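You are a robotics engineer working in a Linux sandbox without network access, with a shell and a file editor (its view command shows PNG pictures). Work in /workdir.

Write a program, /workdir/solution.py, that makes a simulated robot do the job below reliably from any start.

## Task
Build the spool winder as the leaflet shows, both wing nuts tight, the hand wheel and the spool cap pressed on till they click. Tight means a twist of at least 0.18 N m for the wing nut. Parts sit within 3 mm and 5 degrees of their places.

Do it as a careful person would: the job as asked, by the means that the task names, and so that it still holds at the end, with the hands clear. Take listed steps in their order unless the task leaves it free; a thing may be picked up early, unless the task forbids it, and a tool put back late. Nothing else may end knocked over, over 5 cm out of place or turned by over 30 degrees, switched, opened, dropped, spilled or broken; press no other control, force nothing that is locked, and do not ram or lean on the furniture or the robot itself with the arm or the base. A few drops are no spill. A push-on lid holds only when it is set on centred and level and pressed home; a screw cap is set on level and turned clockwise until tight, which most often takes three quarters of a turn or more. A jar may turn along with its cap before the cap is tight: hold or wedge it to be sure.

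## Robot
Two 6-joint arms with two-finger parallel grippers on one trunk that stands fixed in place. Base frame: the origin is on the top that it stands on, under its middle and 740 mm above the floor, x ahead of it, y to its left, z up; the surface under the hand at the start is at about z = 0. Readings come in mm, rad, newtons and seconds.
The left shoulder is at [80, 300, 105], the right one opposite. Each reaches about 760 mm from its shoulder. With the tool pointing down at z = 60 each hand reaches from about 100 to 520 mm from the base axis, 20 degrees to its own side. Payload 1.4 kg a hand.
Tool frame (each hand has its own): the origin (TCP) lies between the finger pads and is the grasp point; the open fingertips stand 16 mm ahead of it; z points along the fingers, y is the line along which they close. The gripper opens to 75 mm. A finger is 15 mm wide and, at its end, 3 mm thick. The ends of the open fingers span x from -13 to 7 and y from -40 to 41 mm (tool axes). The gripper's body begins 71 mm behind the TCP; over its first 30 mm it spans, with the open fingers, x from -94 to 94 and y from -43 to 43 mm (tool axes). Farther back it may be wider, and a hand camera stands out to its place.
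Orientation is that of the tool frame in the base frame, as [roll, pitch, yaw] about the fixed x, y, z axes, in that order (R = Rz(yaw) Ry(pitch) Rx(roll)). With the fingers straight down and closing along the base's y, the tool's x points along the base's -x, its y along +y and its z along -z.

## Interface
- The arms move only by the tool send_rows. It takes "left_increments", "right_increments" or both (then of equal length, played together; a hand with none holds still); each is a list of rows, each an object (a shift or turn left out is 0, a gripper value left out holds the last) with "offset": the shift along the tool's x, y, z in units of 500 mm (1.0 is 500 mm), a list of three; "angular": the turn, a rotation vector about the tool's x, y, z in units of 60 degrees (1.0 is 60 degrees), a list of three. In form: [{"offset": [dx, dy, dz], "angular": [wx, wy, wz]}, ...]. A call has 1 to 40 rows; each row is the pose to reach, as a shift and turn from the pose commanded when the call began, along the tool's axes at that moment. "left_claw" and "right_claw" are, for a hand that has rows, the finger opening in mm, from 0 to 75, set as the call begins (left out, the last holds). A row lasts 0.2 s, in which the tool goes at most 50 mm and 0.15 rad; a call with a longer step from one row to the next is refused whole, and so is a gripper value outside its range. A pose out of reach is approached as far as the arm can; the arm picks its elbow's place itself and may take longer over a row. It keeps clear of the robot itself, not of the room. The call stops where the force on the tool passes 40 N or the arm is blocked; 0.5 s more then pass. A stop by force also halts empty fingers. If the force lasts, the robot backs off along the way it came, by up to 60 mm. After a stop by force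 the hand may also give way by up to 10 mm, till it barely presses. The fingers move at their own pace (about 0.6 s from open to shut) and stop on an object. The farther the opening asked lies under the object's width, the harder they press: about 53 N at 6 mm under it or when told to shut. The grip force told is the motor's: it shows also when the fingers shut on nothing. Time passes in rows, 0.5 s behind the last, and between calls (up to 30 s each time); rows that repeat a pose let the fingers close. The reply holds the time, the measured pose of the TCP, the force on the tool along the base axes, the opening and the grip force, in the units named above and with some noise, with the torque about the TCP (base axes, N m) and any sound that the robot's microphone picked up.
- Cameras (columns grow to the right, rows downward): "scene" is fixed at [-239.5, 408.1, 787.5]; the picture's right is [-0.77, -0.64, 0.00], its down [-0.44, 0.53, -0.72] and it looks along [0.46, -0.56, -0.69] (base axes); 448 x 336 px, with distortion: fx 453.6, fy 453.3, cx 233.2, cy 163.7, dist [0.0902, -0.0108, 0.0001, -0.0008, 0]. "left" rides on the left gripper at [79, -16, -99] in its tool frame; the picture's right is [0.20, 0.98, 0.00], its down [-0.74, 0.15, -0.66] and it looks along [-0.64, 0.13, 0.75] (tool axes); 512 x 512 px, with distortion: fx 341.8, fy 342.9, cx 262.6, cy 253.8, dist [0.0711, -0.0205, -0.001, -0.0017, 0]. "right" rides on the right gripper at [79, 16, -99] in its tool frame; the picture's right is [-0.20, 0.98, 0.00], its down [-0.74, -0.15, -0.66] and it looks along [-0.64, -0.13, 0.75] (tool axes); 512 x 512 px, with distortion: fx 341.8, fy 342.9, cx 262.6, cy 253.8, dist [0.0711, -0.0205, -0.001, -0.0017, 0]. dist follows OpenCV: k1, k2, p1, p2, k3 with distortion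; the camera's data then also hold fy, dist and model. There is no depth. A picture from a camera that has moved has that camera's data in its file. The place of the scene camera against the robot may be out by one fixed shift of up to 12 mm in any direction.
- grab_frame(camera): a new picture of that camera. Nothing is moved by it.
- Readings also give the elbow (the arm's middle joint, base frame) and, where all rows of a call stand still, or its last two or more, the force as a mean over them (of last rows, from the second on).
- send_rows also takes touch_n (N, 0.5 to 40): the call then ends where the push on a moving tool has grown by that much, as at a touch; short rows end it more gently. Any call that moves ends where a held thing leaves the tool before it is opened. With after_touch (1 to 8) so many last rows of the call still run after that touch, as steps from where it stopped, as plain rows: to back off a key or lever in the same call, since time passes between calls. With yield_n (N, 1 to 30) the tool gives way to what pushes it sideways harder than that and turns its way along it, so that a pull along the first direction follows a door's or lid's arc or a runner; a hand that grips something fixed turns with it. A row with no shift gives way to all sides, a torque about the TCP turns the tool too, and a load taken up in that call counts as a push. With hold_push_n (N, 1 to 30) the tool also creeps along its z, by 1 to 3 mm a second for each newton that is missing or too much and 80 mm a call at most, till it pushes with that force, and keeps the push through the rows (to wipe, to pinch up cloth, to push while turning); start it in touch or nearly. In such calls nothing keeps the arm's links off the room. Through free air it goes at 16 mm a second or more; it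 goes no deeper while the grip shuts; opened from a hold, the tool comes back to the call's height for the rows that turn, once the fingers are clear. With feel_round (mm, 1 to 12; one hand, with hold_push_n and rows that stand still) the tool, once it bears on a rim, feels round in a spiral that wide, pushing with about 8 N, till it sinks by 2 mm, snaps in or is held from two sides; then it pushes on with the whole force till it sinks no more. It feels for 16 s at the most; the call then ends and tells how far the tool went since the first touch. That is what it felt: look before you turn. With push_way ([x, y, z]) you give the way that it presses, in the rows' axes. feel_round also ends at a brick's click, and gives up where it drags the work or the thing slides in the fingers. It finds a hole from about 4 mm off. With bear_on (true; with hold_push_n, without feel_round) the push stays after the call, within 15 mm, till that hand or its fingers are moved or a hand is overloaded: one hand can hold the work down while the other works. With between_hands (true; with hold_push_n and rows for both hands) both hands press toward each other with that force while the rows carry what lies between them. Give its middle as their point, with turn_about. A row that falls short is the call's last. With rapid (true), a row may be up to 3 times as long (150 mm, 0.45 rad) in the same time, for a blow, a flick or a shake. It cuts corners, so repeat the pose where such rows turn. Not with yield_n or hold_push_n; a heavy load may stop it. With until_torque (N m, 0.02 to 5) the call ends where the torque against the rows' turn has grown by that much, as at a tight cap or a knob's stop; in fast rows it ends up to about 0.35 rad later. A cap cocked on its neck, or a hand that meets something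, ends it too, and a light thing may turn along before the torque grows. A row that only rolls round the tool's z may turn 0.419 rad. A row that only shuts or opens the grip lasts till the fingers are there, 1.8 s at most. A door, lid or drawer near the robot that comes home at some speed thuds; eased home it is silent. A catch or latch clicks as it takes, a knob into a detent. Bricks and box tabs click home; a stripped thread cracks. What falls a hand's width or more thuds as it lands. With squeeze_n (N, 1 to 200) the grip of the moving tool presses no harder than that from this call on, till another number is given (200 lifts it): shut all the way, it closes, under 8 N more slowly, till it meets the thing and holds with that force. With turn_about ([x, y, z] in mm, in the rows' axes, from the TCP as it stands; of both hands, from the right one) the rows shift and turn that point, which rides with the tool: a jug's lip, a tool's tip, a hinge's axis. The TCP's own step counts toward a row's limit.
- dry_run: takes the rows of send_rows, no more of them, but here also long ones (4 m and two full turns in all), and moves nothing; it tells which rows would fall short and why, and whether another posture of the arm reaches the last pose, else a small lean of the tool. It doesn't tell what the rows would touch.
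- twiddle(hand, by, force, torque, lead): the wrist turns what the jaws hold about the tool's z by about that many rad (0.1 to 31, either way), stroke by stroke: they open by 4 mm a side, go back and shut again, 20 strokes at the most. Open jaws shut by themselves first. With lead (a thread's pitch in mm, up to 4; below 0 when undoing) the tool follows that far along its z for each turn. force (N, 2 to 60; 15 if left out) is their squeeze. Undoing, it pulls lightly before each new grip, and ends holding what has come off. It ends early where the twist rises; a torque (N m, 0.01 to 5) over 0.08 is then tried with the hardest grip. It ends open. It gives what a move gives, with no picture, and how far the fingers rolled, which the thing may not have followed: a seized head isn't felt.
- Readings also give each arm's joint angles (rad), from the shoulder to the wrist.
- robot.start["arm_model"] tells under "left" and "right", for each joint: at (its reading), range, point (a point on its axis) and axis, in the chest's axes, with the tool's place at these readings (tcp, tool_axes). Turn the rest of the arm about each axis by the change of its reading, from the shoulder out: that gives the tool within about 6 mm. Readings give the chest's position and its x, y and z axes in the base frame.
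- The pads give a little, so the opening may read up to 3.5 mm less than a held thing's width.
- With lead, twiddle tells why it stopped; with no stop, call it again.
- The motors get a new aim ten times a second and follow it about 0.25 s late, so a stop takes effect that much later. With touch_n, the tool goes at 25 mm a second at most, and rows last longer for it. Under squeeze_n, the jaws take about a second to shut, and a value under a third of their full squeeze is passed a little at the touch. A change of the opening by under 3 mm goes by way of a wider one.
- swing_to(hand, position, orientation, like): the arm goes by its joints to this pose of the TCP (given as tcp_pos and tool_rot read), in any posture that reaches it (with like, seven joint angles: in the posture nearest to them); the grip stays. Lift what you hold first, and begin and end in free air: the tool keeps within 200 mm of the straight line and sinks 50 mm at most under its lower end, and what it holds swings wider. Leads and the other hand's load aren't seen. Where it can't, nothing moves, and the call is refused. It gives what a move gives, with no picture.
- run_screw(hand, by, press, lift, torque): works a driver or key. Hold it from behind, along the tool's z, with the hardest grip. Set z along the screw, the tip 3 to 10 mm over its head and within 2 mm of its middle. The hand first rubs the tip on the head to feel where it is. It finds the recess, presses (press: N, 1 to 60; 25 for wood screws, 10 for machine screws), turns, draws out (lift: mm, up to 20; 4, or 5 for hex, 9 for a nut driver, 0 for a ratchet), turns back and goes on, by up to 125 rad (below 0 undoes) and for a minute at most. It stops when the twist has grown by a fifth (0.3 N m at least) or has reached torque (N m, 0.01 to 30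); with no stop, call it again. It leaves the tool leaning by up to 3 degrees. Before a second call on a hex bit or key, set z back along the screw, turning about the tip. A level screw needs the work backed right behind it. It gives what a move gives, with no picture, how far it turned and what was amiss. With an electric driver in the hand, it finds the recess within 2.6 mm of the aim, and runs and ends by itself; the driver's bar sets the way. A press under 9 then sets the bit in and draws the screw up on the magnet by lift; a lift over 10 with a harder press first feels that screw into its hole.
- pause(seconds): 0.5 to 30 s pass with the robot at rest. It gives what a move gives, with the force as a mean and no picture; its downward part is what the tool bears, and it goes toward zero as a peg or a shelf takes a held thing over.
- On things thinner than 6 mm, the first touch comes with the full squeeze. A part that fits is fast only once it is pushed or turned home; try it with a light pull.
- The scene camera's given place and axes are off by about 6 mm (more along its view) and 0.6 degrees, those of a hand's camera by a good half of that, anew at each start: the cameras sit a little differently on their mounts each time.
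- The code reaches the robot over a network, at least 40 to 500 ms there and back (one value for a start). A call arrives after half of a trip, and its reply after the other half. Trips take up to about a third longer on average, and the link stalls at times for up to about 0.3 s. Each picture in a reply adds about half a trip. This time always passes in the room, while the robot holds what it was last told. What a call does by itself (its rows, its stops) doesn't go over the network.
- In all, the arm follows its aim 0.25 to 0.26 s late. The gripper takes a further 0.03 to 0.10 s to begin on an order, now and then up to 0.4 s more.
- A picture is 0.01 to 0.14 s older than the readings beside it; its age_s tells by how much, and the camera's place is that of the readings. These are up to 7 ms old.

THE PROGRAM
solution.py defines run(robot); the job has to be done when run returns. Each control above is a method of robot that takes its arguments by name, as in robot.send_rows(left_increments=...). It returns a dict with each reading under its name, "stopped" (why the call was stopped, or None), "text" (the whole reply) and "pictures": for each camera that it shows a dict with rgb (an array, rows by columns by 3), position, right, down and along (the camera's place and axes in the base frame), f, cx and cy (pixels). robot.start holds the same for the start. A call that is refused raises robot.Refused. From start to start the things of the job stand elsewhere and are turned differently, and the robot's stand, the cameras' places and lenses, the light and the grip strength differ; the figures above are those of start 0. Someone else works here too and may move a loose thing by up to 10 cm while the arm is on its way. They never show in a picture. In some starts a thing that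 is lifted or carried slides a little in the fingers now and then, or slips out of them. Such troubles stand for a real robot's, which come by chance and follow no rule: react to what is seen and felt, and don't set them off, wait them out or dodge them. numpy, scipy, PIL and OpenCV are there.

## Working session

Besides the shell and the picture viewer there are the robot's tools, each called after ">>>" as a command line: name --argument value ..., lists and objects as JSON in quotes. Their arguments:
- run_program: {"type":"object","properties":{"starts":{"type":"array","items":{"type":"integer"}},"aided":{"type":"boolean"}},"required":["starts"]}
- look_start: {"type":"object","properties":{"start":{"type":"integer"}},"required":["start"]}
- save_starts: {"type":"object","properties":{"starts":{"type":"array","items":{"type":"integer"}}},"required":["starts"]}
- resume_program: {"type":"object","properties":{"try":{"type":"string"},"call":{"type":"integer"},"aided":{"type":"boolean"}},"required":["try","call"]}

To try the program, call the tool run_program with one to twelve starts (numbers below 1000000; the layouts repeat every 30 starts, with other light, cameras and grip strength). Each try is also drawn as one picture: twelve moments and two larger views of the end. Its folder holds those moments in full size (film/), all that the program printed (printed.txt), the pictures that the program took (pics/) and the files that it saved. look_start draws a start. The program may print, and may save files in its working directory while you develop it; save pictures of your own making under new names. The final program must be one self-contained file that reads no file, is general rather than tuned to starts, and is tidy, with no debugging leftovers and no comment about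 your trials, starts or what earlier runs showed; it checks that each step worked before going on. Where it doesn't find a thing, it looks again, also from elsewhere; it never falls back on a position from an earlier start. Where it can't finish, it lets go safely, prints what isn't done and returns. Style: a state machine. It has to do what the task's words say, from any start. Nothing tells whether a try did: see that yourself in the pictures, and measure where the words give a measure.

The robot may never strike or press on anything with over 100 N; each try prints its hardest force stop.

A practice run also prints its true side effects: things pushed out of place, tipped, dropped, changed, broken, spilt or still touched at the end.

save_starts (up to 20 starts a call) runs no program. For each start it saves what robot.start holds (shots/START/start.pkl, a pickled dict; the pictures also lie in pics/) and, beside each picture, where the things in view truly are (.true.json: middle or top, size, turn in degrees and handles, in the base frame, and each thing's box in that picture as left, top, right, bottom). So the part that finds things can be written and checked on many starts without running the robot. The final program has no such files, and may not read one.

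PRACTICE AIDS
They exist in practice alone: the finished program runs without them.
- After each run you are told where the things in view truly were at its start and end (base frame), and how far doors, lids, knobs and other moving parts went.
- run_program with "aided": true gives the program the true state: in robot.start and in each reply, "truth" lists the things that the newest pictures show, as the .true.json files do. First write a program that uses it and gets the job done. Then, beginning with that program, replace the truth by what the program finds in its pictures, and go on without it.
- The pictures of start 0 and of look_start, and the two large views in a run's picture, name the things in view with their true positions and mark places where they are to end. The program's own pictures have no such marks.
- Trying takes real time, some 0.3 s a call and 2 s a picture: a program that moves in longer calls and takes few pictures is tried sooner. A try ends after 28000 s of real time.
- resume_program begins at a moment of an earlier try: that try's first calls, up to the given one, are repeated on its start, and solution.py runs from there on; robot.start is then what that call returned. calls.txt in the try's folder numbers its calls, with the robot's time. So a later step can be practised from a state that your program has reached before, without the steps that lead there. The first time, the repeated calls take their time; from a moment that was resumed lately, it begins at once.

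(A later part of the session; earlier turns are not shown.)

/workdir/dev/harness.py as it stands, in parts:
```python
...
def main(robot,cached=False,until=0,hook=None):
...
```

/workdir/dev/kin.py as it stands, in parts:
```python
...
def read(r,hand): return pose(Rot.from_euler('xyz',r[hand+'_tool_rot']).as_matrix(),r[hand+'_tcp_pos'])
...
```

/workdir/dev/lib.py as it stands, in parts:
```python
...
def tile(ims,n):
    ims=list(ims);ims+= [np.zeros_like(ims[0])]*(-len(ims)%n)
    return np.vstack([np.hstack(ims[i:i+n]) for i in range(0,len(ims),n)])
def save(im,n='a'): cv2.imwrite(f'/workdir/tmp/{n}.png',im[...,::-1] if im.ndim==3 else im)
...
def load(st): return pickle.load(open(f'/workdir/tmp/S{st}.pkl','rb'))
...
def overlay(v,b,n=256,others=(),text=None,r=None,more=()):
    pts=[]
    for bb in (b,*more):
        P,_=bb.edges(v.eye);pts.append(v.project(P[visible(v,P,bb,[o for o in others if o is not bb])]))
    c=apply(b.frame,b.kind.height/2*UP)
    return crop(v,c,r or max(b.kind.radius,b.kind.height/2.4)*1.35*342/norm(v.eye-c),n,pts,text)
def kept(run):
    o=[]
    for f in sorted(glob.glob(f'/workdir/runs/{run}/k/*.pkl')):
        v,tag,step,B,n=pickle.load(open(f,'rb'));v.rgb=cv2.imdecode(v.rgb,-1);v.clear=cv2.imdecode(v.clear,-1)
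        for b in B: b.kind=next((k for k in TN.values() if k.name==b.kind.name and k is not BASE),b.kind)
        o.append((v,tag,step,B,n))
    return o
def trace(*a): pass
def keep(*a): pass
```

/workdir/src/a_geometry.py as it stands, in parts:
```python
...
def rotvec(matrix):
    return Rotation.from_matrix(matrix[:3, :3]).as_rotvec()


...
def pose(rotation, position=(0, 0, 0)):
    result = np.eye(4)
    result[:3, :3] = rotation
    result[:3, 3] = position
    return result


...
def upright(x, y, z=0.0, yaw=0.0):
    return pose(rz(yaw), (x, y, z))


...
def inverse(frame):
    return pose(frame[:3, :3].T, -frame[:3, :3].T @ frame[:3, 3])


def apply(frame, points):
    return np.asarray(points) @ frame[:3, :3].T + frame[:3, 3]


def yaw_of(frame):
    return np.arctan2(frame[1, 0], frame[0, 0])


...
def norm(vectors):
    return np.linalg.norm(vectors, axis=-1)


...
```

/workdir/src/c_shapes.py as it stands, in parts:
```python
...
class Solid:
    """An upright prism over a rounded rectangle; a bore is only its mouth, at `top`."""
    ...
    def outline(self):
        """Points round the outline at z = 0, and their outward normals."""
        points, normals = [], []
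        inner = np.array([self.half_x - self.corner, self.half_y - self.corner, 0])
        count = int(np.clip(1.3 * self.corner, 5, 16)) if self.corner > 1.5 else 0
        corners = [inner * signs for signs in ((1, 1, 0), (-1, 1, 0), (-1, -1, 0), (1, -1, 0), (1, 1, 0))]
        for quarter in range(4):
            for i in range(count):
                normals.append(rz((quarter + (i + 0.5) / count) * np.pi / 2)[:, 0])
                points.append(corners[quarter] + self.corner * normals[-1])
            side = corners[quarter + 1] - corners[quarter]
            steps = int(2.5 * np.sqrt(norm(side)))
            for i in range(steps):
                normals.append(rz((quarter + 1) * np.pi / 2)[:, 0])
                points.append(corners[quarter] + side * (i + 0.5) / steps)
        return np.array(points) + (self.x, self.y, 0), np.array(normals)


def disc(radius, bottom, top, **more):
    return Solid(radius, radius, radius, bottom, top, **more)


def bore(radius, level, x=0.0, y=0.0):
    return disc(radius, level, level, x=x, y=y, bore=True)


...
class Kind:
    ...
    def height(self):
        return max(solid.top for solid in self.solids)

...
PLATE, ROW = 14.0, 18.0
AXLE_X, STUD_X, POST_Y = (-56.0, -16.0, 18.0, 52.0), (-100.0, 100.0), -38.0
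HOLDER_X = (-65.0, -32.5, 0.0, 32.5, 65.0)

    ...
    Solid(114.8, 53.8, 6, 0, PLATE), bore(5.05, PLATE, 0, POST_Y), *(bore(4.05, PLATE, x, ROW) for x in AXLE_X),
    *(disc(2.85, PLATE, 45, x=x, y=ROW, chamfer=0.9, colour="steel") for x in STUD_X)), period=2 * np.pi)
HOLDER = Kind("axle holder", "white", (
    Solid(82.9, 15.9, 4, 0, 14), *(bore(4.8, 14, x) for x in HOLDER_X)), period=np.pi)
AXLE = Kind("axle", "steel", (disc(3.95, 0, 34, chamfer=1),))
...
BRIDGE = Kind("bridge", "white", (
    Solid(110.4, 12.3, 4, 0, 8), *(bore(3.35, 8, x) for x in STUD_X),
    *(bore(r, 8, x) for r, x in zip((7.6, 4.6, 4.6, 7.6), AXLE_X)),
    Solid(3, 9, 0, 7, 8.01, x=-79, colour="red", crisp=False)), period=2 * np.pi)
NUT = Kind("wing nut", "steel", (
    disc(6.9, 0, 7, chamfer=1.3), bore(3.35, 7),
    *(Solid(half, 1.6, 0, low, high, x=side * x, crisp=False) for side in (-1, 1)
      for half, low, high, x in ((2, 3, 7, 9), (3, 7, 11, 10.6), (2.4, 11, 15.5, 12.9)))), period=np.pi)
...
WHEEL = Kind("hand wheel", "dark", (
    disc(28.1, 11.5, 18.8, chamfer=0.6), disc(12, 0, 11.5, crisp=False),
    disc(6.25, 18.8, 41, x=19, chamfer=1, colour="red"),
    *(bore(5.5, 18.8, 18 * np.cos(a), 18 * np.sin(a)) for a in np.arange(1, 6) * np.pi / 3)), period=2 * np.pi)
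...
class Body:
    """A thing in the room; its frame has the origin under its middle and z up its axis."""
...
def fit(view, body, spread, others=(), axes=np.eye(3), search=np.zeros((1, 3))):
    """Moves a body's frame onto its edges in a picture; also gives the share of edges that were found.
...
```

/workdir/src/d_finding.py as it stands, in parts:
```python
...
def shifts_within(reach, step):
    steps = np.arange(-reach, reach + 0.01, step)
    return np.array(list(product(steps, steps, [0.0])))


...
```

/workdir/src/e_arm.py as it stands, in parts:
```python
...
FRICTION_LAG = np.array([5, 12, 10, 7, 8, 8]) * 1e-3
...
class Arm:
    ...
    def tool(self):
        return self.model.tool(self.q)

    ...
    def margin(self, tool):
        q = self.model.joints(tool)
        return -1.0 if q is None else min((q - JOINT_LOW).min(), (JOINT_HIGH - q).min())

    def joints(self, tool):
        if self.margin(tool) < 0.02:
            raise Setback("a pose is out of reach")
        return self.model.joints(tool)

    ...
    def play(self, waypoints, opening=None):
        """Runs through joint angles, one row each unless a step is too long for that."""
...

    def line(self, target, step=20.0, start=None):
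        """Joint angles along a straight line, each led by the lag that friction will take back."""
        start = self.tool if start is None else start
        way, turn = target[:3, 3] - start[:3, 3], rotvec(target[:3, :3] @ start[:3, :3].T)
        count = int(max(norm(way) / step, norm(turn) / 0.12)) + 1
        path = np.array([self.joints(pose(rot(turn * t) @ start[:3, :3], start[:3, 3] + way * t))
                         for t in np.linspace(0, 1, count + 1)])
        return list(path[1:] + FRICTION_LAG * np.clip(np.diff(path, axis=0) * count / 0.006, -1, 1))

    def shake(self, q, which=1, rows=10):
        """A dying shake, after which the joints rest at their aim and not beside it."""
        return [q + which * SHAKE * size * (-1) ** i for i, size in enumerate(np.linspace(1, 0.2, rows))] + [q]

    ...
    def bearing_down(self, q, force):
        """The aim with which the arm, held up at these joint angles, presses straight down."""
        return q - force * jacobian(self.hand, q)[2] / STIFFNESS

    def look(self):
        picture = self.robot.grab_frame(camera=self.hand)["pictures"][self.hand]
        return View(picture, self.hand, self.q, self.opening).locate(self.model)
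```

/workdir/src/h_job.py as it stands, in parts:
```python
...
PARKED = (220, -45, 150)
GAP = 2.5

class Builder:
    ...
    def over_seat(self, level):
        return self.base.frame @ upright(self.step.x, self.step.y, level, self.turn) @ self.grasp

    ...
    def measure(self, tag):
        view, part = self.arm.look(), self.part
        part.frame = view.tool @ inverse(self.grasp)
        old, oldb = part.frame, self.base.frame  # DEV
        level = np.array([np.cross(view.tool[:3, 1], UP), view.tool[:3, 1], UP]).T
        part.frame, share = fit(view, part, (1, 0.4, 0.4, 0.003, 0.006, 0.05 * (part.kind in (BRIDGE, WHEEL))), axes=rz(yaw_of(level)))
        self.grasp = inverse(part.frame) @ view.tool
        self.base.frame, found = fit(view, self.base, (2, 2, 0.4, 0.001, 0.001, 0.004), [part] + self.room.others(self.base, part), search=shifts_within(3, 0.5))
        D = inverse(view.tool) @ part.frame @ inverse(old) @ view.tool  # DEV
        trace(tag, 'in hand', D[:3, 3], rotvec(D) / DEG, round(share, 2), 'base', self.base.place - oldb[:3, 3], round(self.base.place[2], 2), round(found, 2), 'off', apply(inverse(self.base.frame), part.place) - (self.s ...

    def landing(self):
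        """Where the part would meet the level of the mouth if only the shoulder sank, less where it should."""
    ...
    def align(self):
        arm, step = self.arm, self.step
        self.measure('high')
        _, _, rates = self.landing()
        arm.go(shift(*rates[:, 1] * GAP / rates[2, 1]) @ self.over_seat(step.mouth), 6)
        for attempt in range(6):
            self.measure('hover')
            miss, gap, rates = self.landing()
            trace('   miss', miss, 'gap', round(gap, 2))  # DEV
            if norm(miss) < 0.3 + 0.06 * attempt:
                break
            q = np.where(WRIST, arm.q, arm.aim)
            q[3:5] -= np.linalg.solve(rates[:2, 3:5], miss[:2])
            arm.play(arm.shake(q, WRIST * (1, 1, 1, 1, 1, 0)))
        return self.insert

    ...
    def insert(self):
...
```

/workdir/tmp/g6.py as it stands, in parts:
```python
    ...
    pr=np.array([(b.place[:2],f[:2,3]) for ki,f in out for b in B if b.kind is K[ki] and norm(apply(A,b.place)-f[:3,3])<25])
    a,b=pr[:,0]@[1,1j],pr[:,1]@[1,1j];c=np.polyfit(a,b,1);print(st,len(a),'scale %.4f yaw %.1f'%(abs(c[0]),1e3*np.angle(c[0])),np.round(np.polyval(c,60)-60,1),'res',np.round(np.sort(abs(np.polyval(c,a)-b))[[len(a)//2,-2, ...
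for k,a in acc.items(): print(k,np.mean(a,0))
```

View /workdir/runs/013_start11/film.png

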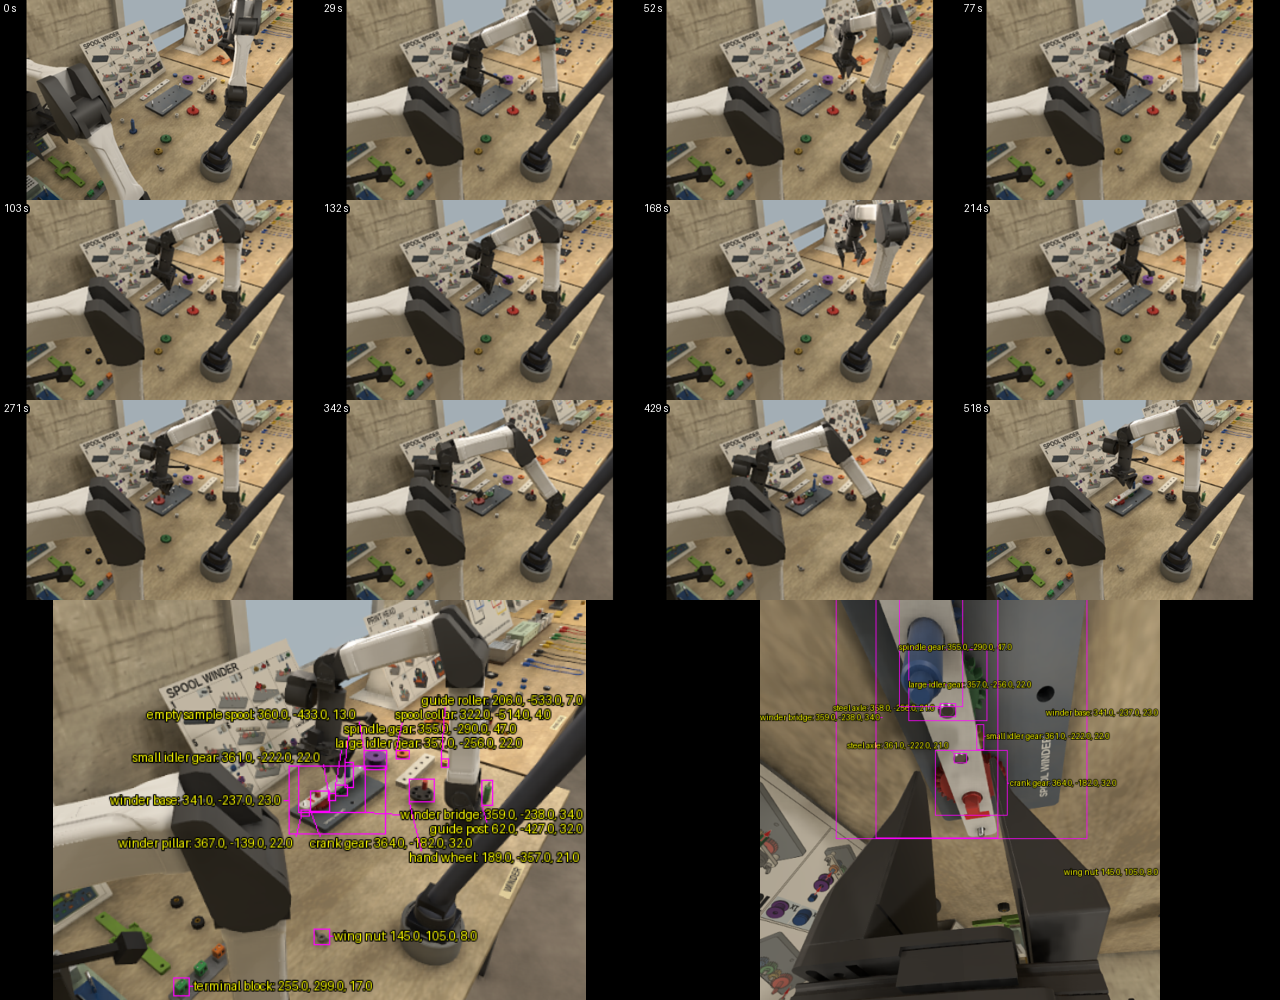

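```bash
cd /workdir && cat > tmp/v1.py <<'E'
import sys;sys.path.insert(0,'/workdir/dev')
from lib import *
K=kept(sys.argv[1]);tags=sys.argv[2].split(',');steps=eval(sys.argv[3]) if len(sys.argv)>3 else range(99)
ims=[];seen=set()
for v,tag,step,B,n in K:
    if tag in tags and step in steps and B and ((tag,step) not in seen or len(sys.argv)>4):
        seen.add((tag,step));ims.append(overlay(v,B[0],320,others=B,text=f'{step} {tag} c{n}',more=B[1:],r=150 if B[0].kind.radius<40 else 256))
print(len(ims));save(tile(ims[:20],5))
E
python tmp/v1.py 013_start11 hover,seated '[0,3,4,5,6,7,8,9,10]'
```

```text
18
```

View /workdir/tmp/a.png

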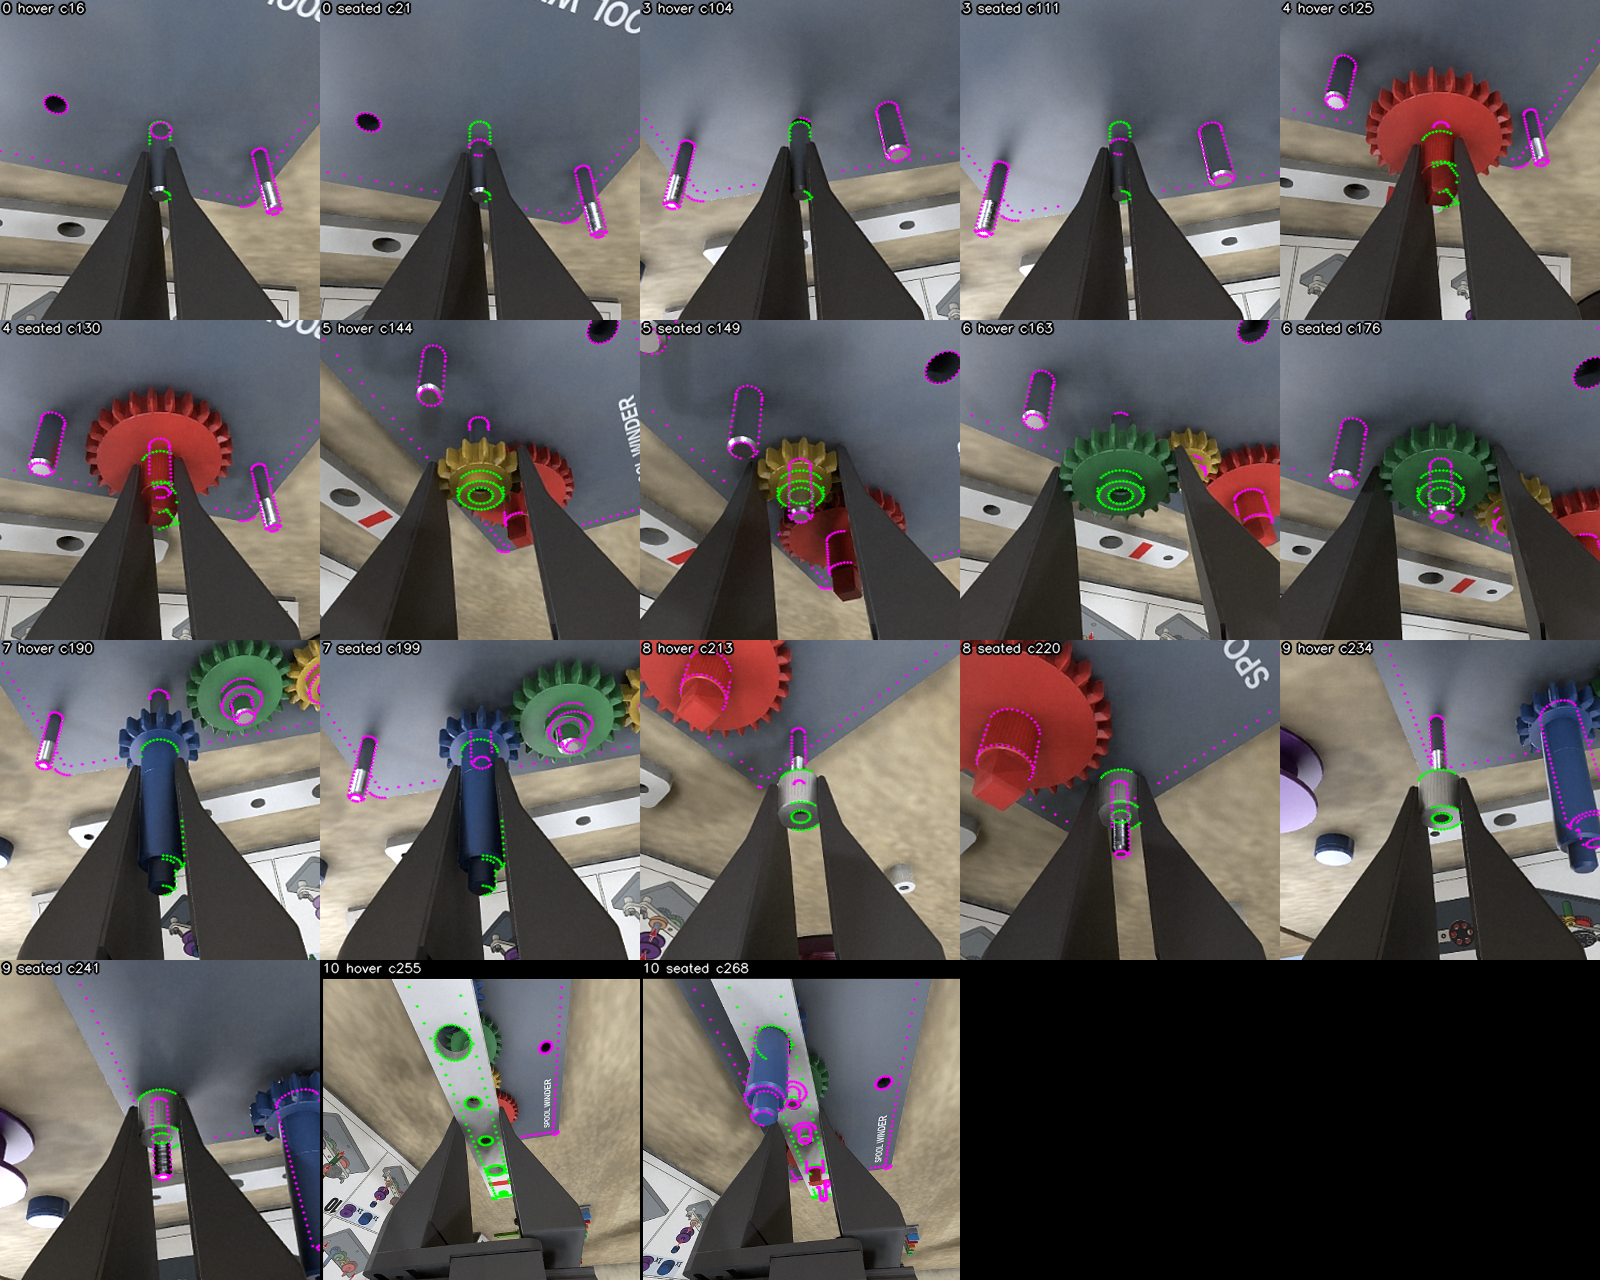

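```bash
cd /workdir && head -32 runs/013_start0/out.txt | cut -c1-170; sed -n '262,275p' runs/013_start11/calls.txt | cut -c1-200; cat > tmp/v2.py <<'E'
import sys;sys.path.insert(0,'/workdir/dev')
from lib import *
ims=[]
for run in ('013_start0','013_start1','013_start11'):
    K=[k for k in kept(run) if k[1]=='approach' and k[2]<3]
    for v,tag,step,B,n in (K[0],K[-1]):
        ims.append(overlay(v,B[0],520,r=200,text=f'{run} {step}'))
save(tile(ims,3))
E
python tmp/v2.py
```

```text
   2     3 == axle right [ 251.5 -360.     4. ] cost 1.3 tilt 10 turn -135
   4     8 seen [-0.11 -0.73 -0.  ] 0.39
   6    12 redetect [(np.float64(0.88), array([ 251.5, -360. ])), (np.float64(0.49), array([ 253., -263.])), (np.float64(0.33), array([ 248.5, -458. ])), (np.float64(0.01
   6    12 == axle right [ 251.5 -360.     4. ] cost 1.3 tilt 10 turn -135
   8    16 seen [-0.21 -0.36 -0.  ] 0.33
  10    20 redetect [(np.float64(0.86), array([ 251., -361.])), (np.float64(0.46), array([ 253. , -263.5])), (np.float64(0.28), array([ 247. , -456.5])), (np.float64(0.19
  10    20 == axle right [ 252.59 -296.02    4.  ] cost 1.3 tilt 10 turn -150
  12    25 seen [ 0.46  0.95 -0.  ] 0.44
  13    29 at grasp [ 0.44 -0.37 -0.23]
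  14    30 closed 6.7 52.9 [ 0.44 -0.52 -0.3 ]
  18    37 high in hand [-0.2   0.02  0.19] [ 0.   -0.15 -0.  ] 1.0 base [-1.06  0.43  0.11] 0.11 0.7 off [ 0.63  0.43 23.12]
  20    41 hover in hand [0.39 0.14 0.04] [-0.03 -0.03  0.01] 0.62 base [ 0.22 -0.11 -0.11] 0.0 0.64 off [0.77 0.03 9.93]
  20    41    miss [-0.05 -0.84  0.  ] gap -0.07
  22    44 hover in hand [-0.01 -0.05  0.03] [-0.02 -0.05  0.  ] 0.71 base [-0.26  0.54 -0.06] -0.06 0.65 off [ 0.31 -0.88 10.22]
  22    44    miss [-1.02 -0.41  0.  ] gap 0.22
  24    47 hover in hand [ 0.62 -0.1  -0.19] [-0.02  0.14  0.  ] 0.8 base [ 0.09  0.13 -0.01] -0.07 0.63 off [ 0.31 -0.31 10.39]
  24    47    miss [-0.48 -0.44  0.  ] gap 0.39
  26    50 hover in hand [ 0.25 -0.04 -0.17] [-0.02  0.16  0.  ] 0.79 base [ 0.18 -0.33  0.08] 0.01 0.65 off [ 0.12 -0.64 10.81]
  26    50    miss [-0.89 -0.3   0.  ] gap 0.81
  28    53 hover in hand [ 0.25  0.06 -0.15] [-0.03  0.15  0.01] 0.68 base [-0.15  0.35 -0.05] -0.04 0.64 off [ 0.54 -0.89 11.1 ]
  28    53    miss [-1.19 -0.77 -0.  ] gap 1.1
  30    56 hover in hand [-0.21 -0.04 -0.06] [-0.    0.05  0.  ] 0.54 base [-0.06 -0.22  0.07] 0.03 0.66 off [-0.24  0.82 10.67]
  30    56    miss [0.6  0.07 0.  ] gap 0.67
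  32    62 landed 0.0 [-1.0, -1.1, 2.1]
  33    65 sunk 9.4 [0.0, -0.2, 8.4]
  34    68 sunk 9.52 [-0.4, 0.8, 6.8]
  35    71 sunk 9.44 [-0.8, -0.6, 7.2]
  36    71 seated in hand [-0.23  0.09 -0.01] [-0.01  0.02  0.  ] 0.56 base [-0.04 -0.49 -0.83] -0.8 0.64 off [-0.77  0.95 10.34]
  40    76 == axle right [ 251.46 -360.05    4.  ] cost 1.3 tilt 10 turn -135
  42    82 seen [-0.99 -0.47 -0.  ] 0.39
  44    86 redetect [(np.float64(0.86), array([ 250.46, -360.05])), (np.float64(0.47), array([ 250.46, -263.05])), (np.float64(0.32), array([ 247.96, -457.55])), (np.floa
  44    86 == axle right [ 250.46 -360.05    4.  ] cost 1.3 tilt 10 turn -135
262 499.1 s send_rows
263 499.3 s grab_frame
264 502.5 s send_rows
265 502.7 s grab_frame
266 504.9 s send_rows
267 512.0 s send_rows
268 512.3 s grab_frame
269 514.3 s send_rows
270 515.4 s send_rows
271 517.1 s send_rows
272 517.4 s grab_frame
```

View /workdir/tmp/a.png

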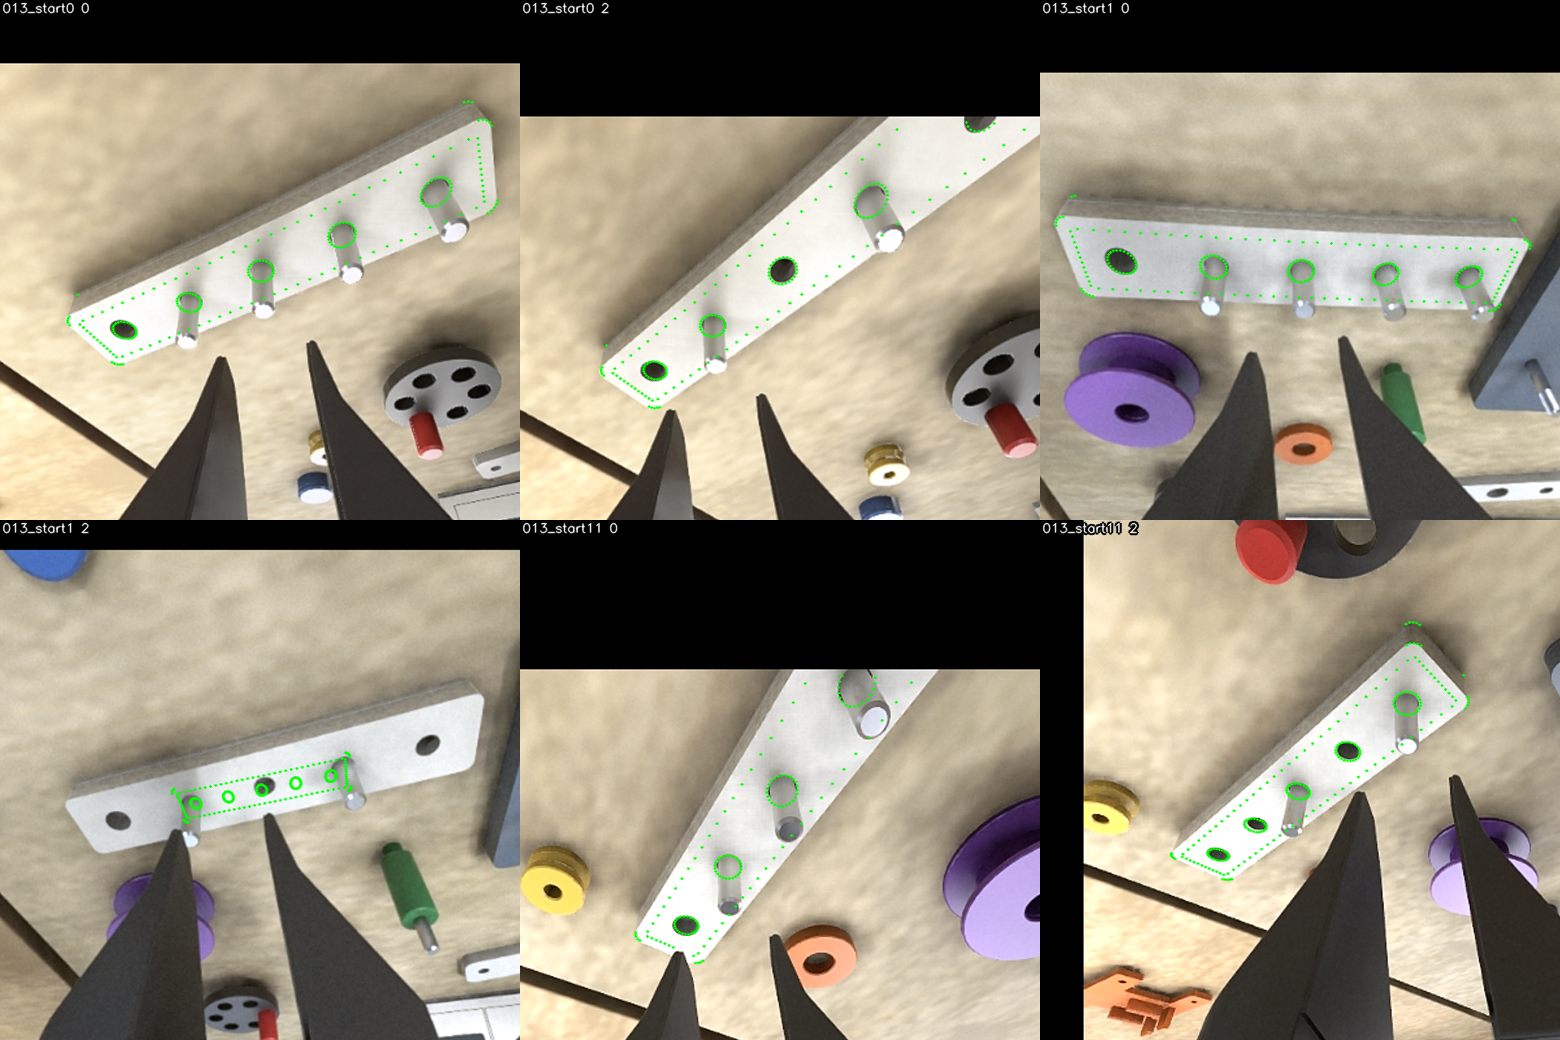

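```bash
cd /workdir && python - <<'E'
import re
p='src/c_shapes.py';s=open(p).read()
s=s.replace("points.append(corners[quarter] + side * (i + 0.5) / steps)","points.append(corners[quarter] + self.corner * normals[-1] + side * (i + 0.5) / steps)")
open(p,'w').write(s)
p='src/a_geometry.py';s=open(p).read()
s=s.replace("""    return pose(frame[:3, :3].T, -frame[:3, :3].T @ frame[:3, 3])
""","""    return np.linalg.inv(frame)
""")
open(p,'w').write(s)
E
cat tmp/g7.py; cat tmp/i1.py; ls shots | tr '\n' ' '; python - <<'E'
import json
T=json.load(open('/workdir/shots/0/pics/000_scene.true.json')) if __import__('os').path.exists('/workdir/shots/0/pics/000_scene.true.json') else None
print(type(T));
for t in (T if isinstance(T,list) else T.get('things',T)): print({k:v for k,v in t.items() if k not in('box',)})
E
```

```text
import sys; sys.path.insert(0,'dev')
from lib import *
K=[BASE,HOLDER,BRIDGE,CRANK,SMALL_IDLER,LARGE_IDLER,SPINDLE,PILLAR,NUT,COLLAR,WHEEL,SPOOL,CAP,POST,ROLLER]
obs={}
for st in (0,2,3,5,7,8,9,10,11):
    V,M,T=load(st)
    for ki,f in pickle.load(open(f'tmp/F{st}.pkl','rb')):
        k=K[ki];vs=[v for v in V if v.sees(v.project(apply(f,k.solids[0].outline()[0]))).mean()>.4 and norm(v.eye-f[:3,3])<380]
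        if len(vs)>1: obs.setdefault(ki,[]).append([f,vs])
for ki in map(int,sys.argv[1:]):
    k=K[ki];O=obs[ki];ns=len(k.solids)
    for R in (3,2,2,2,2):
        A=[];b=[];W=[]
        for j,(f,vs) in enumerate(O):
            body=Body(k,f)
            for v in vs:
                im=v.light()
                for si,s in enumerate(k.solids):
                    if not s.crisp: continue
                    P,Tn=Body(replace(k,solids=(s,)),f).edges(v.eye);m=visible(v,P,body,());P=P[m]
                    if not len(P): continue
                    px,n=edge_normals(v,P,Tn[m]);off,c=find_edges(im,px,n,R);push=((v.project(P+.01*np.eye(3)[:,None])-px)*n).sum(2).T/.01@f[:3,:3]
                    L=apply(inverse(f),P);rn=np.array([(s.outside(L+e*.01)-s.outside(L))/.01 for e in np.eye(3)]).T
                    J=np.zeros((len(P),6*ns+3*len(O)));top=L[:,2]>s.top-s.chamfer-1e-3;bot=(L[:,2]<s.bottom+1e-3)&~top
                    if s.half_x==s.half_y: J[:,6*si]=(push*rn).sum(1)
                    else: J[:,6*si]=push[:,0]*rn[:,0];J[:,6*si+5]=push[:,1]*rn[:,1]
                    J[:,6*si+1]=push[:,2]*top;J[:,6*si+2]=push[:,2]*bot*(s.bottom>0)
                    if s.x or s.y: J[:,6*si+3:6*si+5]=push[:,:2]
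                    J[:,6*ns+3*j:][:,:3]=np.c_[push[:,:2],np.cross(L,push)[:,2]*.02*(k.period>2)]
                    A.append(J);b.append(off);W.append(np.clip(c/.2,0,1)**2/(1+(2*off/R)**2)**2)
        A=np.vstack(A);b=np.concatenate(b);W=np.concatenate(W);x=np.linalg.solve((A.T*W)@A+np.eye(A.shape[1]),A.T@(W*b))
        for j,o in enumerate(O): d=x[6*ns+3*j:];o[0]=o[0]@upright(d[0],d[1],0,d[2]*.02)
        k=replace(k,solids=tuple(replace(s,half_x=s.half_x+d[0],half_y=s.half_y+(d[0] if s.half_x==s.half_y else d[5]),corner=s.corner+d[0]*(s.corner==s.half_x),top=s.top+d[1],bottom=s.bottom+(d[1] if s.bore else d[2]),x=s.x+d[3],y=s.y+d[4]) for s,d in zip(k.solids,x[:6*ns].reshape(-1,6))))
    print(k.name,'res %.2f'%np.median(np.abs(b)),' | '.join(('o ' if s.bore else '')+'r%.2f%s z%.1f..%.1f'%(s.half_x,'' if s.half_x==s.half_y else 'x%.2f'%s.half_y,s.bottom,s.top)+(' @%.1f,%.1f'%(s.x,s.y) if s.x or s.y else '') for s in k.solids if s.crisp))
import sys; sys.path.insert(0,'dev')
from lib import *
class FA(Arm):
    def __init__(s,h,m): s.hand=h;s.model=m;s.q=m.joints(around(h,250,-50,150))
ims=[]
for st in map(int,sys.argv[1:]):
    V,M,T=load(st);t=time.process_time()
    B=take_stock(V,[BASE,HOLDER]+[s.kind for s in LEAFLET if s.kind is not AXLE]);B+=axles_in(next(b for b in B if b.kind is HOLDER),V);t1=time.process_time()
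    room=Room(V,B);t2=time.process_time();arms=[FA(h,M[h]) for h in M];base=next(b for b in B if b.kind is BASE);done=[];o=''
    pickle.dump(room,open(f'tmp/R{st}.pkl','wb'))
    im=cv2.applyColorMap((np.sqrt(room.heights/270)*255).astype('u1'),cv2.COLORMAP_TURBO)[...,::-1].copy()
    for b in B: cv2.polylines(im,[((apply(b.frame,b.kind.solids[0].outline()[0])[:,:2]-BENCH_AREA[0])/CELL)[:,::-1].astype('i4')],True,(255,255,255))
    ims.append(im[::-1,::-1])
    for s in LEAFLET:
        p=next(b for b in B if b.kind is s.kind and b not in done)
        c,a,tool,tg=best_move(room,arms,p,[base.frame@upright(s.x,s.y,s.z,w) for w in s.turns],s.mouth-s.z+15)
        if a:
            o+=f' {s.kind.name[:3]}:{a.hand[0]}{np.degrees(np.arcsin(-tool[2,0])):.0f}/{c:.1f}'
            try: room.route(a,p.frame@tool);a.q=a.joints(p.frame@tool);room.route(a,tg@tool);a.q=a.joints(tg@tool)
            except Setback as e: o+=f'[{e}]'
        else: o+=f' {s.kind.name}:NONE{p.place[:2].round()}'
        p.frame=base.frame@upright(s.x,s.y,s.z);done.append(p)
    print(st,'%.0f %.0f %.0f'%(t1-t,t2-t1,time.process_time()-t2),o)
save(tile(ims,3),'a'+sys.argv[1])
0 1 10 11 12 13 14 15 16 17 18 19 2 20 21 22 23 24 25 26 27 28 29 3 4 5 6 7 8 9 <class 'dict'>
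{'name': 'winder base', 'centre': [348.0, -108.0, 23.0], 'size': [230.0, 108.0, 45.0], 'yaw': -88.0, 'tilt': 0, 'foot_top_z': [0.0, 45.0]}
{'name': 'steel axle', 'centre': [255.0, -291.0, 21.0], 'size': [8.0, 8.0, 34.0], 'yaw': -90.0, 'tilt': 0, 'foot_top_z': [4.0, 38.0]}
{'name': 'steel axle', 'centre': [255.0, -323.0, 21.0], 'size': [8.0, 8.0, 34.0], 'yaw': -90.0, 'tilt': 0, 'foot_top_z': [4.0, 38.0]}
{'name': 'steel axle', 'centre': [255.0, -355.0, 21.0], 'size': [8.0, 8.0, 34.0], 'yaw': -90.0, 'tilt': 0, 'foot_top_z': [4.0, 38.0]}
{'name': 'steel axle', 'centre': [255.0, -387.0, 21.0], 'size': [8.0, 8.0, 34.0], 'yaw': -90.0, 'tilt': 0, 'foot_top_z': [4.0, 38.0]}
{'name': 'crank gear', 'centre': [166.0, 103.0, 18.0], 'size': [55.0, 55.0, 36.0], 'yaw': 139.0, 'tilt': 0, 'foot_top_z': [0.0, 36.0]}
{'name': 'large idler gear', 'centre': [158.0, -46.0, 8.0], 'size': [43.0, 43.0, 15.0], 'yaw': -79.0, 'tilt': 0, 'foot_top_z': [0.0, 15.0]}
{'name': 'spindle gear', 'centre': [266.0, 78.0, 33.0], 'size': [31.0, 31.0, 67.0], 'yaw': 154.0, 'tilt': 0, 'foot_top_z': [0.0, 67.0]}
{'name': 'winder pillar', 'centre': [224.0, -83.0, 8.0], 'size': [16.0, 16.0, 16.0], 'yaw': 45.0, 'tilt': 0, 'foot_top_z': [0.0, 16.0]}
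{'name': 'winder pillar', 'centre': [422.0, 224.0, 8.0], 'size': [16.0, 16.0, 16.0], 'yaw': -81.0, 'tilt': 0, 'foot_top_z': [0.0, 16.0]}
{'name': 'winder bridge', 'centre': [458.0, -188.0, 4.0], 'size': [222.0, 26.0, 8.0], 'yaw': -80.0, 'tilt': 0, 'foot_top_z': [0.0, 8.0]}
{'name': 'empty sample spool', 'centre': [170.0, -282.0, 13.0], 'size': [58.0, 58.0, 26.0], 'yaw': 92.0, 'tilt': 0, 'foot_top_z': [0.0, 26.0]}
{'name': 'guide post', 'centre': [227.0, -144.0, 32.0], 'size': [16.0, 16.0, 64.0], 'yaw': 21.0, 'tilt': 0, 'foot_top_z': [0.0, 64.0]}
{'name': 'guide roller', 'centre': [395.0, -380.0, 7.0], 'size': [22.0, 22.0, 14.0], 'yaw': 172.0, 'tilt': 0, 'foot_top_z': [0.0, 14.0]}
{'name': 'wing nut', 'centre': [422.0, 63.0, 8.0], 'size': [31.0, 14.0, 16.0], 'yaw': -149.0, 'tilt': 0, 'foot_top_z': [0.0, 16.0]}
{'name': 'wing nut', 'centre': [414.0, 111.0, 8.0], 'size': [31.0, 14.0, 16.0], 'yaw': -40.0, 'tilt': 0, 'foot_top_z': [0.0, 16.0]}
```

```bash
cd /workdir && sed -i 's/Solid(110.4, 12.3, 4, 0, 8)/Solid(110.9, 12.9, 4, 0, 8)/' src/c_shapes.py && python tmp/g7.py 0 1 2
```

```text
base res 0.18 r114.79x53.85 z0.0..13.9 | o r5.06 z14.0..14.0 @0.0,-38.0 | o r4.04 z14.0..14.0 @-55.9,17.9 | o r4.05 z14.0..14.0 @-16.0,17.9 | o r4.05 z14.0..14.0 @18.0,17.9 | o r4.05 z14.0..14.0 @51.9,17.9 | r2.76 z13.6..44.5 @-99.9,18.0 | r2.77 z14.0..44.8 @99.8,17.9
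axle holder res 0.16 r82.87x15.92 z0.0..13.9 | o r5.40 z14.0..14.0 @-64.9,0.1 | o r4.59 z14.2..14.2 @-31.0,0.0 | o r4.69 z13.6..13.6 | o r4.60 z14.2..14.2 @32.9,0.1 | o r4.63 z14.3..14.3 @64.9,0.1
bridge res 0.13 r110.63x12.85 z0.0..7.7 | o r3.35 z7.8..7.8 @-99.9,-0.0 | o r3.37 z7.9..7.9 @99.9,-0.0 | o r7.60 z7.8..7.8 @-55.9,-0.0 | o r4.59 z7.8..7.8 @-16.0,-0.0 | o r4.59 z7.8..7.8 @18.0,-0.0 | o r7.62 z7.8..7.8 @52.0,-0.0
```

```bash
cd /workdir && python - <<'E'
p='src/c_shapes.py';s=open(p).read()
s=s.replace("HOLDER_X = (-65.0, -32.5, 0.0, 32.5, 65.0)","HOLDER_X, SPARE_HOLE_X = (-31.0, 1.0, 33.0, 65.0), -65.0")
s=s.replace("Solid(82.9, 15.9, 4, 0, 14), *(bore(4.8, 14, x) for x in HOLDER_X)), period=np.pi)","Solid(82.9, 15.9, 4, 0, 14), bore(5.45, 14, SPARE_HOLE_X), *(bore(4.5, 14, x) for x in HOLDER_X)), period=2 * np.pi)")
s=s.replace("Solid(110.9, 12.9, 4, 0, 8), *(bore(3.35, 8, x) for x in STUD_X)","Solid(110.7, 12.85, 4, 0, 7.9), *(bore(3.35, 7.9, x) for x in STUD_X)").replace("*(bore(r, 8, x) for r, x in zip(","*(bore(r, 7.9, x) for r, x in zip(").replace("7, 8.01, x=-79","7, 7.91, x=-79")
s=s.replace("disc(2.85, PLATE, 45,","disc(2.8, PLATE, 44.8,")
open(p,'w').write(s)
p='src/e_arm.py';s=open(p).read()
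old=s[s.index("    def line(self"):s.index("    def shake(self")]
new='''    def follow(self, tools):
        """Joint angles through tool poses after the first, each led by the lag that friction will take back."""
        path = np.array([self.joints(tool) for tool in tools])
        return list(path[1:] + FRICTION_LAG * np.clip(np.diff(path, axis=0) * (len(path) - 1) / 0.006, -1, 1))

    def line(self, target, step=20.0, start=None):
        start = self.tool if start is None else start
        way, turn = target[:3, 3] - start[:3, 3], rotvec(target[:3, :3] @ start[:3, :3].T)
        count = int(max(norm(way) / step, norm(turn) / 0.12)) + 1
        return self.follow([pose(rot(turn * t) @ start[:3, :3], start[:3, 3] + way * t)
                            for t in np.linspace(0, 1, count + 1)])

'''
s=s.replace(old,new);open(p,'w').write(s)
p='src/h_job.py';s=open(p).read()
s=s.replace("        part.frame, share = fit(view, part, (1, 0.4","        share = 0\n        if tag == 'high': part.frame, share = fit(view, part, (1, 0.4")
s=s.replace("norm(miss) < 0.3 + 0.06 * attempt","norm(miss) < 0.5 + 0.08 * attempt").replace("GAP = 2.5","GAP = 3.5")
open(p,'w').write(s)
E
python - <<'E'
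import json,glob
for st in range(30):
    T={}
    for f in glob.glob(f'/workdir/shots/{st}/pics/*.true.json'):
        for t in json.load(open(f))['things']: T[(t['name'],tuple(t.get('centre',t.get('top'))))]=t
    print(st,len(T),[(t['centre'][:2],t['foot_top_z'][0]) for t in T.values() if t['name']=='guide post'],[(t['name'],t['tilt']) for t in T.values() if t.get('tilt')],end=';')
E
cat > dev/x1.py <<'E'
from lib import *
import lib
def tr(*a): lib.trace(*a)
def truth_of(b,name):
    r=b.arm.robot.grab_frame(camera=b.arm.hand);return [t for t in r['truth'] if t['name']in name]
def brief(T): return [(t['name'][:8],t['centre'],t['yaw'],t['tilt'],t['foot_top_z']) for t in T]
def state(b,tag):
    a=b.arm;r=a.reply;P=inverse(b.base.frame)@a.tool@inverse(b.grasp)
    tr(tag,'off',P[:3,3]-(b.step.x,b.step.y,b.step.z),'yaw %.1f'%(yaw_of(P)/DEG),'defl',((a.aim-a.q)*1e3).round(),'F',r[a.hand+'_force'],'T',r[a.hand+'_torque'],'w',a.opening)
def wind(b):
    a,s=b.arm,b.step
    def at(turn,z): return b.base.frame@upright(s.x,s.y,z,turn)@b.grasp
    def stroke(total):
        t0=b.turn;done=0
        while done<total-1e-6:
            z=b.height();d=min(total-done,(12 if z<s.z+1.8 else 60)*DEG)
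            path=a.follow([at(t0-u,z-0.2) for u in np.linspace(done,done+d,int(d/.1)+3)])
            a.play([a.bearing_down(q,2.5) for q in path]);done+=d;state(b,'  turn %.0f'%(done/DEG))
            if abs(a.aim[5]-a.q[5])>0.05: return True
    for n in range(22):
        tot=np.pi
        while a.margin(at(b.turn-tot,b.height()))<.06: tot-=.1
        tight=stroke(tot);z=b.height()
        tr('stroke',n,brief(truth_of(b,('wing nut','winder base'))))
        a.play(a.shake(a.q,.5,rows=4));a.play([a.aim]*2,24)
        if tight: break
        yaw=yaw_of(inverse(b.base.frame)@a.tool@inverse(b.grasp))
        b.grasp=HOLDS[NUT].tool(0 if b.grasp[0,0]<0 else np.pi,0);b.turn=yaw+np.pi
        while a.margin(at(b.turn,z))<.06: b.turn-=.05
        a.play(a.follow([at(u,z+2) for u in np.linspace(yaw,b.turn,25)])+a.shake(a.joints(at(b.turn,z+.5)),.7))
        v=a.look();b.base.frame,sh=fit(v,b.base,(2,2,.4,.001,.001,.02),[],search=shifts_within(3,.5));N=Body(NUT,b.base.frame@upright(s.x,s.y,z,yaw))
        N.frame,s2=fit(v,N,(0,0,2,0,0,0),[b.base],search=np.arange(-3,3,.25)[:,None]*UP);lib.keep(v,'regrip',N,b.base)
        z2=apply(inverse(b.base.frame),N.place)[2];tr('  seen z',round(z2-s.z,2),round(s2,2),'base',b.base.place,yaw_of(b.base.frame)/DEG,sh)
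        a.play([a.aim]*3,0);state(b,'  regrip')
    return b.release
def hook(b,st):
    n=st.__name__;s=b.step
    if n=='choose' and s.kind is NUT:
        st();a=b.arm
        ok=[t for t in ANY_TURN if a.margin(b.base.frame@upright(s.x,s.y,45,t)@b.grasp)>.15]
        b.turn=min(ok,key=lambda t:abs(SIDE[a.hand]*a.joints(b.base.frame@upright(s.x,s.y,45,t)@b.grasp)[5]-1.57))
        return b.approach
    if n=='choose' and s.kind is WHEEL:
        a=b.arm;T=truth_of(b,('crank gear','winder base'));tr(brief(T));T={t['name']:t['yaw'] for t in T}
        if len(T)<2: T={t['name']:t['yaw'] for t in a.robot.grab_frame(camera='scene')['truth'] if 'yaw' in t}
        y=(T['crank gear']-T['winder base'])*DEG;b.todo[0]=replace(s,turns=tuple(np.array(s.turns)+y));return st
    if n=='insert' and s.kind is NUT:
        a=b.arm;miss,gap,rates=b.landing();sunk=a.aim.copy();sunk[1]=a.q[1]+FRICTION_LAG[1]-(gap+4)/rates[2,1]
        a.play(np.linspace(a.aim,sunk,8)[2:]);state(b,'landed');a.play(a.shake(a.bearing_down(a.q,3),.7));state(b,'pressed');b.measure('seated');tr(brief(truth_of(b,('wing nut',))))
        return wind(b)
    if n=='release' and s.push>10:
        a=b.arm;q=a.joints(b.over_seat(s.z))
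        for f in (6,10,14,18,22,26,30,34):
            a.play(a.shake(a.bearing_down(q,f),.5,rows=4));state(b,'push %d'%f)
            if 'click' in a.reply['text']: break
        b.measure('pushed');tr(brief(truth_of(b,(s.kind.name,))));a.play([a.bearing_down(a.q,g) for g in np.linspace(f,0,6)])
    return st
E
cat > solution.py <<'E'
import sys; sys.path.insert(0,'/workdir/dev')
import harness,x1
def run(robot): harness.main(robot,cached=True,hook=x1.hook)
E
```

```text
0 16 [([227.0, -144.0], 0.0)] [];1 16 [([341.0, -186.0], 0.0)] [];2 16 [([196.0, -451.0], 0.0)] [];3 16 [] [];4 16 [([232.0, -253.0], 0.0)] [];5 16 [([442.0, -301.0], 0.0)] [];6 16 [([373.0, -672.0], 0.0)] [];7 16 [([212.0, -281.0], 0.0)] [];8 16 [([260.0, -240.0], 0.0)] [];9 16 [([512.0, -363.0], 0.0)] [];10 16 [([122.0, -77.0], 0.0)] [];11 16 [] [];12 16 [([159.0, -348.0], 0.0)] [];13 16 [([475.0, -101.0], 0.0)] [];14 16 [([93.0, -456.0], 0.0)] [];15 16 [([296.0, -176.0], 0.0)] [];16 16 [([230.0, -330.0], 0.0)] [];17 16 [([116.0, -554.0], 0.0)] [];18 16 [([372.0, -279.0], 0.0)] [];19 16 [([517.0, -321.0], 0.0)] [];20 16 [([447.0, -197.0], 0.0)] [];21 16 [([410.0, -182.0], 0.0)] [];22 16 [([479.0, -603.0], 0.0)] [];23 16 [([151.0, -273.0], 0.0)] [];24 16 [([340.0, -334.0], 0.0)] [];25 16 [([406.0, -472.0], 0.0)] [];26 16 [([395.0, -349.0], 0.0)] [];27 16 [([143.0, -216.0], 0.0)] [];28 16 [([457.0, -287.0], 0.0)] [];29 16 [([392.0, -378.0], 0.0)] [];
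```

>>> resume_program --try "013_start11" --call 265 --aided true

```text
start 11: the program ran to its end; ended at 1331 s after 465 calls; force stops 0; side effects: none; picture: runs/014_start11/film.png
truly, at the start (base frame, mm): winder base middle [341.0, -237.0, 23.0], turned -95.0 degrees; steel axle middle [255.0, -391.0, 21.0], turned -90.0 degrees; steel axle middle [255.0, -423.0, 21.0], turned -90.0 degrees; steel axle middle [255.0, -487.0, 21.0], turned -90.0 degrees; crank gear middle [210.0, -224.0, 18.0], turned 47.0 degrees; small idler gear middle [196.0, 50.0, 8.0], turned -86.0 degrees; large idler gear middle [210.0, -17.0, 8.0], turned -163.0 degrees; spindle gear middle [339.0, 23.0, 33.0], turned -126.0 degrees; winder pillar middle [414.0, 5.0, 8.0], turned 97.0 degrees; winder pillar middle [249.0, -155.0, 8.0], turned -121.0 degrees; winder bridge middle [450.0, -271.0, 4.0], turned -90.0 degrees; spool collar middle [322.0, -514.0, 4.0], turned -77.0 degrees; empty sample spool middle [360.0, -433.0, 13.0], turned -58.0 degrees; guide roller middle [206.0, -533.0, 7.0], turned -78.0 degrees; wing nut middle [145.0, 105.0, 8.0], turned 178.0 degrees; wing nut middle [320.0, 112.0, 8.0], turned 68.0 degrees
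truly, at the end (base frame, mm): winder base middle [299.0, -260.0, 23.0], turned -94.0 degrees; crank gear middle [321.0, -205.0, 32.0], turned 86.0 degrees; small idler gear middle [318.0, -245.0, 22.0], turned -82.0 degrees; large idler gear middle [316.0, -279.0, 22.0], turned 177.0 degrees; spindle gear middle [313.0, -313.0, 47.0], turned 176.0 degrees; winder pillar middle [324.0, -162.0, 22.0], turned -95.0 degrees; winder bridge middle [317.0, -261.0, 34.0], turned -94.0 degrees; spool collar middle [322.0, -514.0, 4.0], turned -77.0 degrees; empty sample spool middle [360.0, -433.0, 13.0], turned -58.0 degrees; guide post middle [62.0, -427.0, 32.0], turned 67.0 degrees; wing nut middle [145.0, 105.0, 8.0], turned 178.0 degrees; wing nut middle [323.0, -161.0, 51.0], turned -164.0 degrees; hand wheel middle [189.0, -357.0, 21.0], turned -81.0 degrees; spool cap middle [446.0, -444.0, 7.0], turned -42.0 degrees; terminal block middle [255.0, 299.0, 17.0], turned -90.0 degrees; control board middle [363.0, 450.0, 31.0], turned -90.0 degrees
left 7
```

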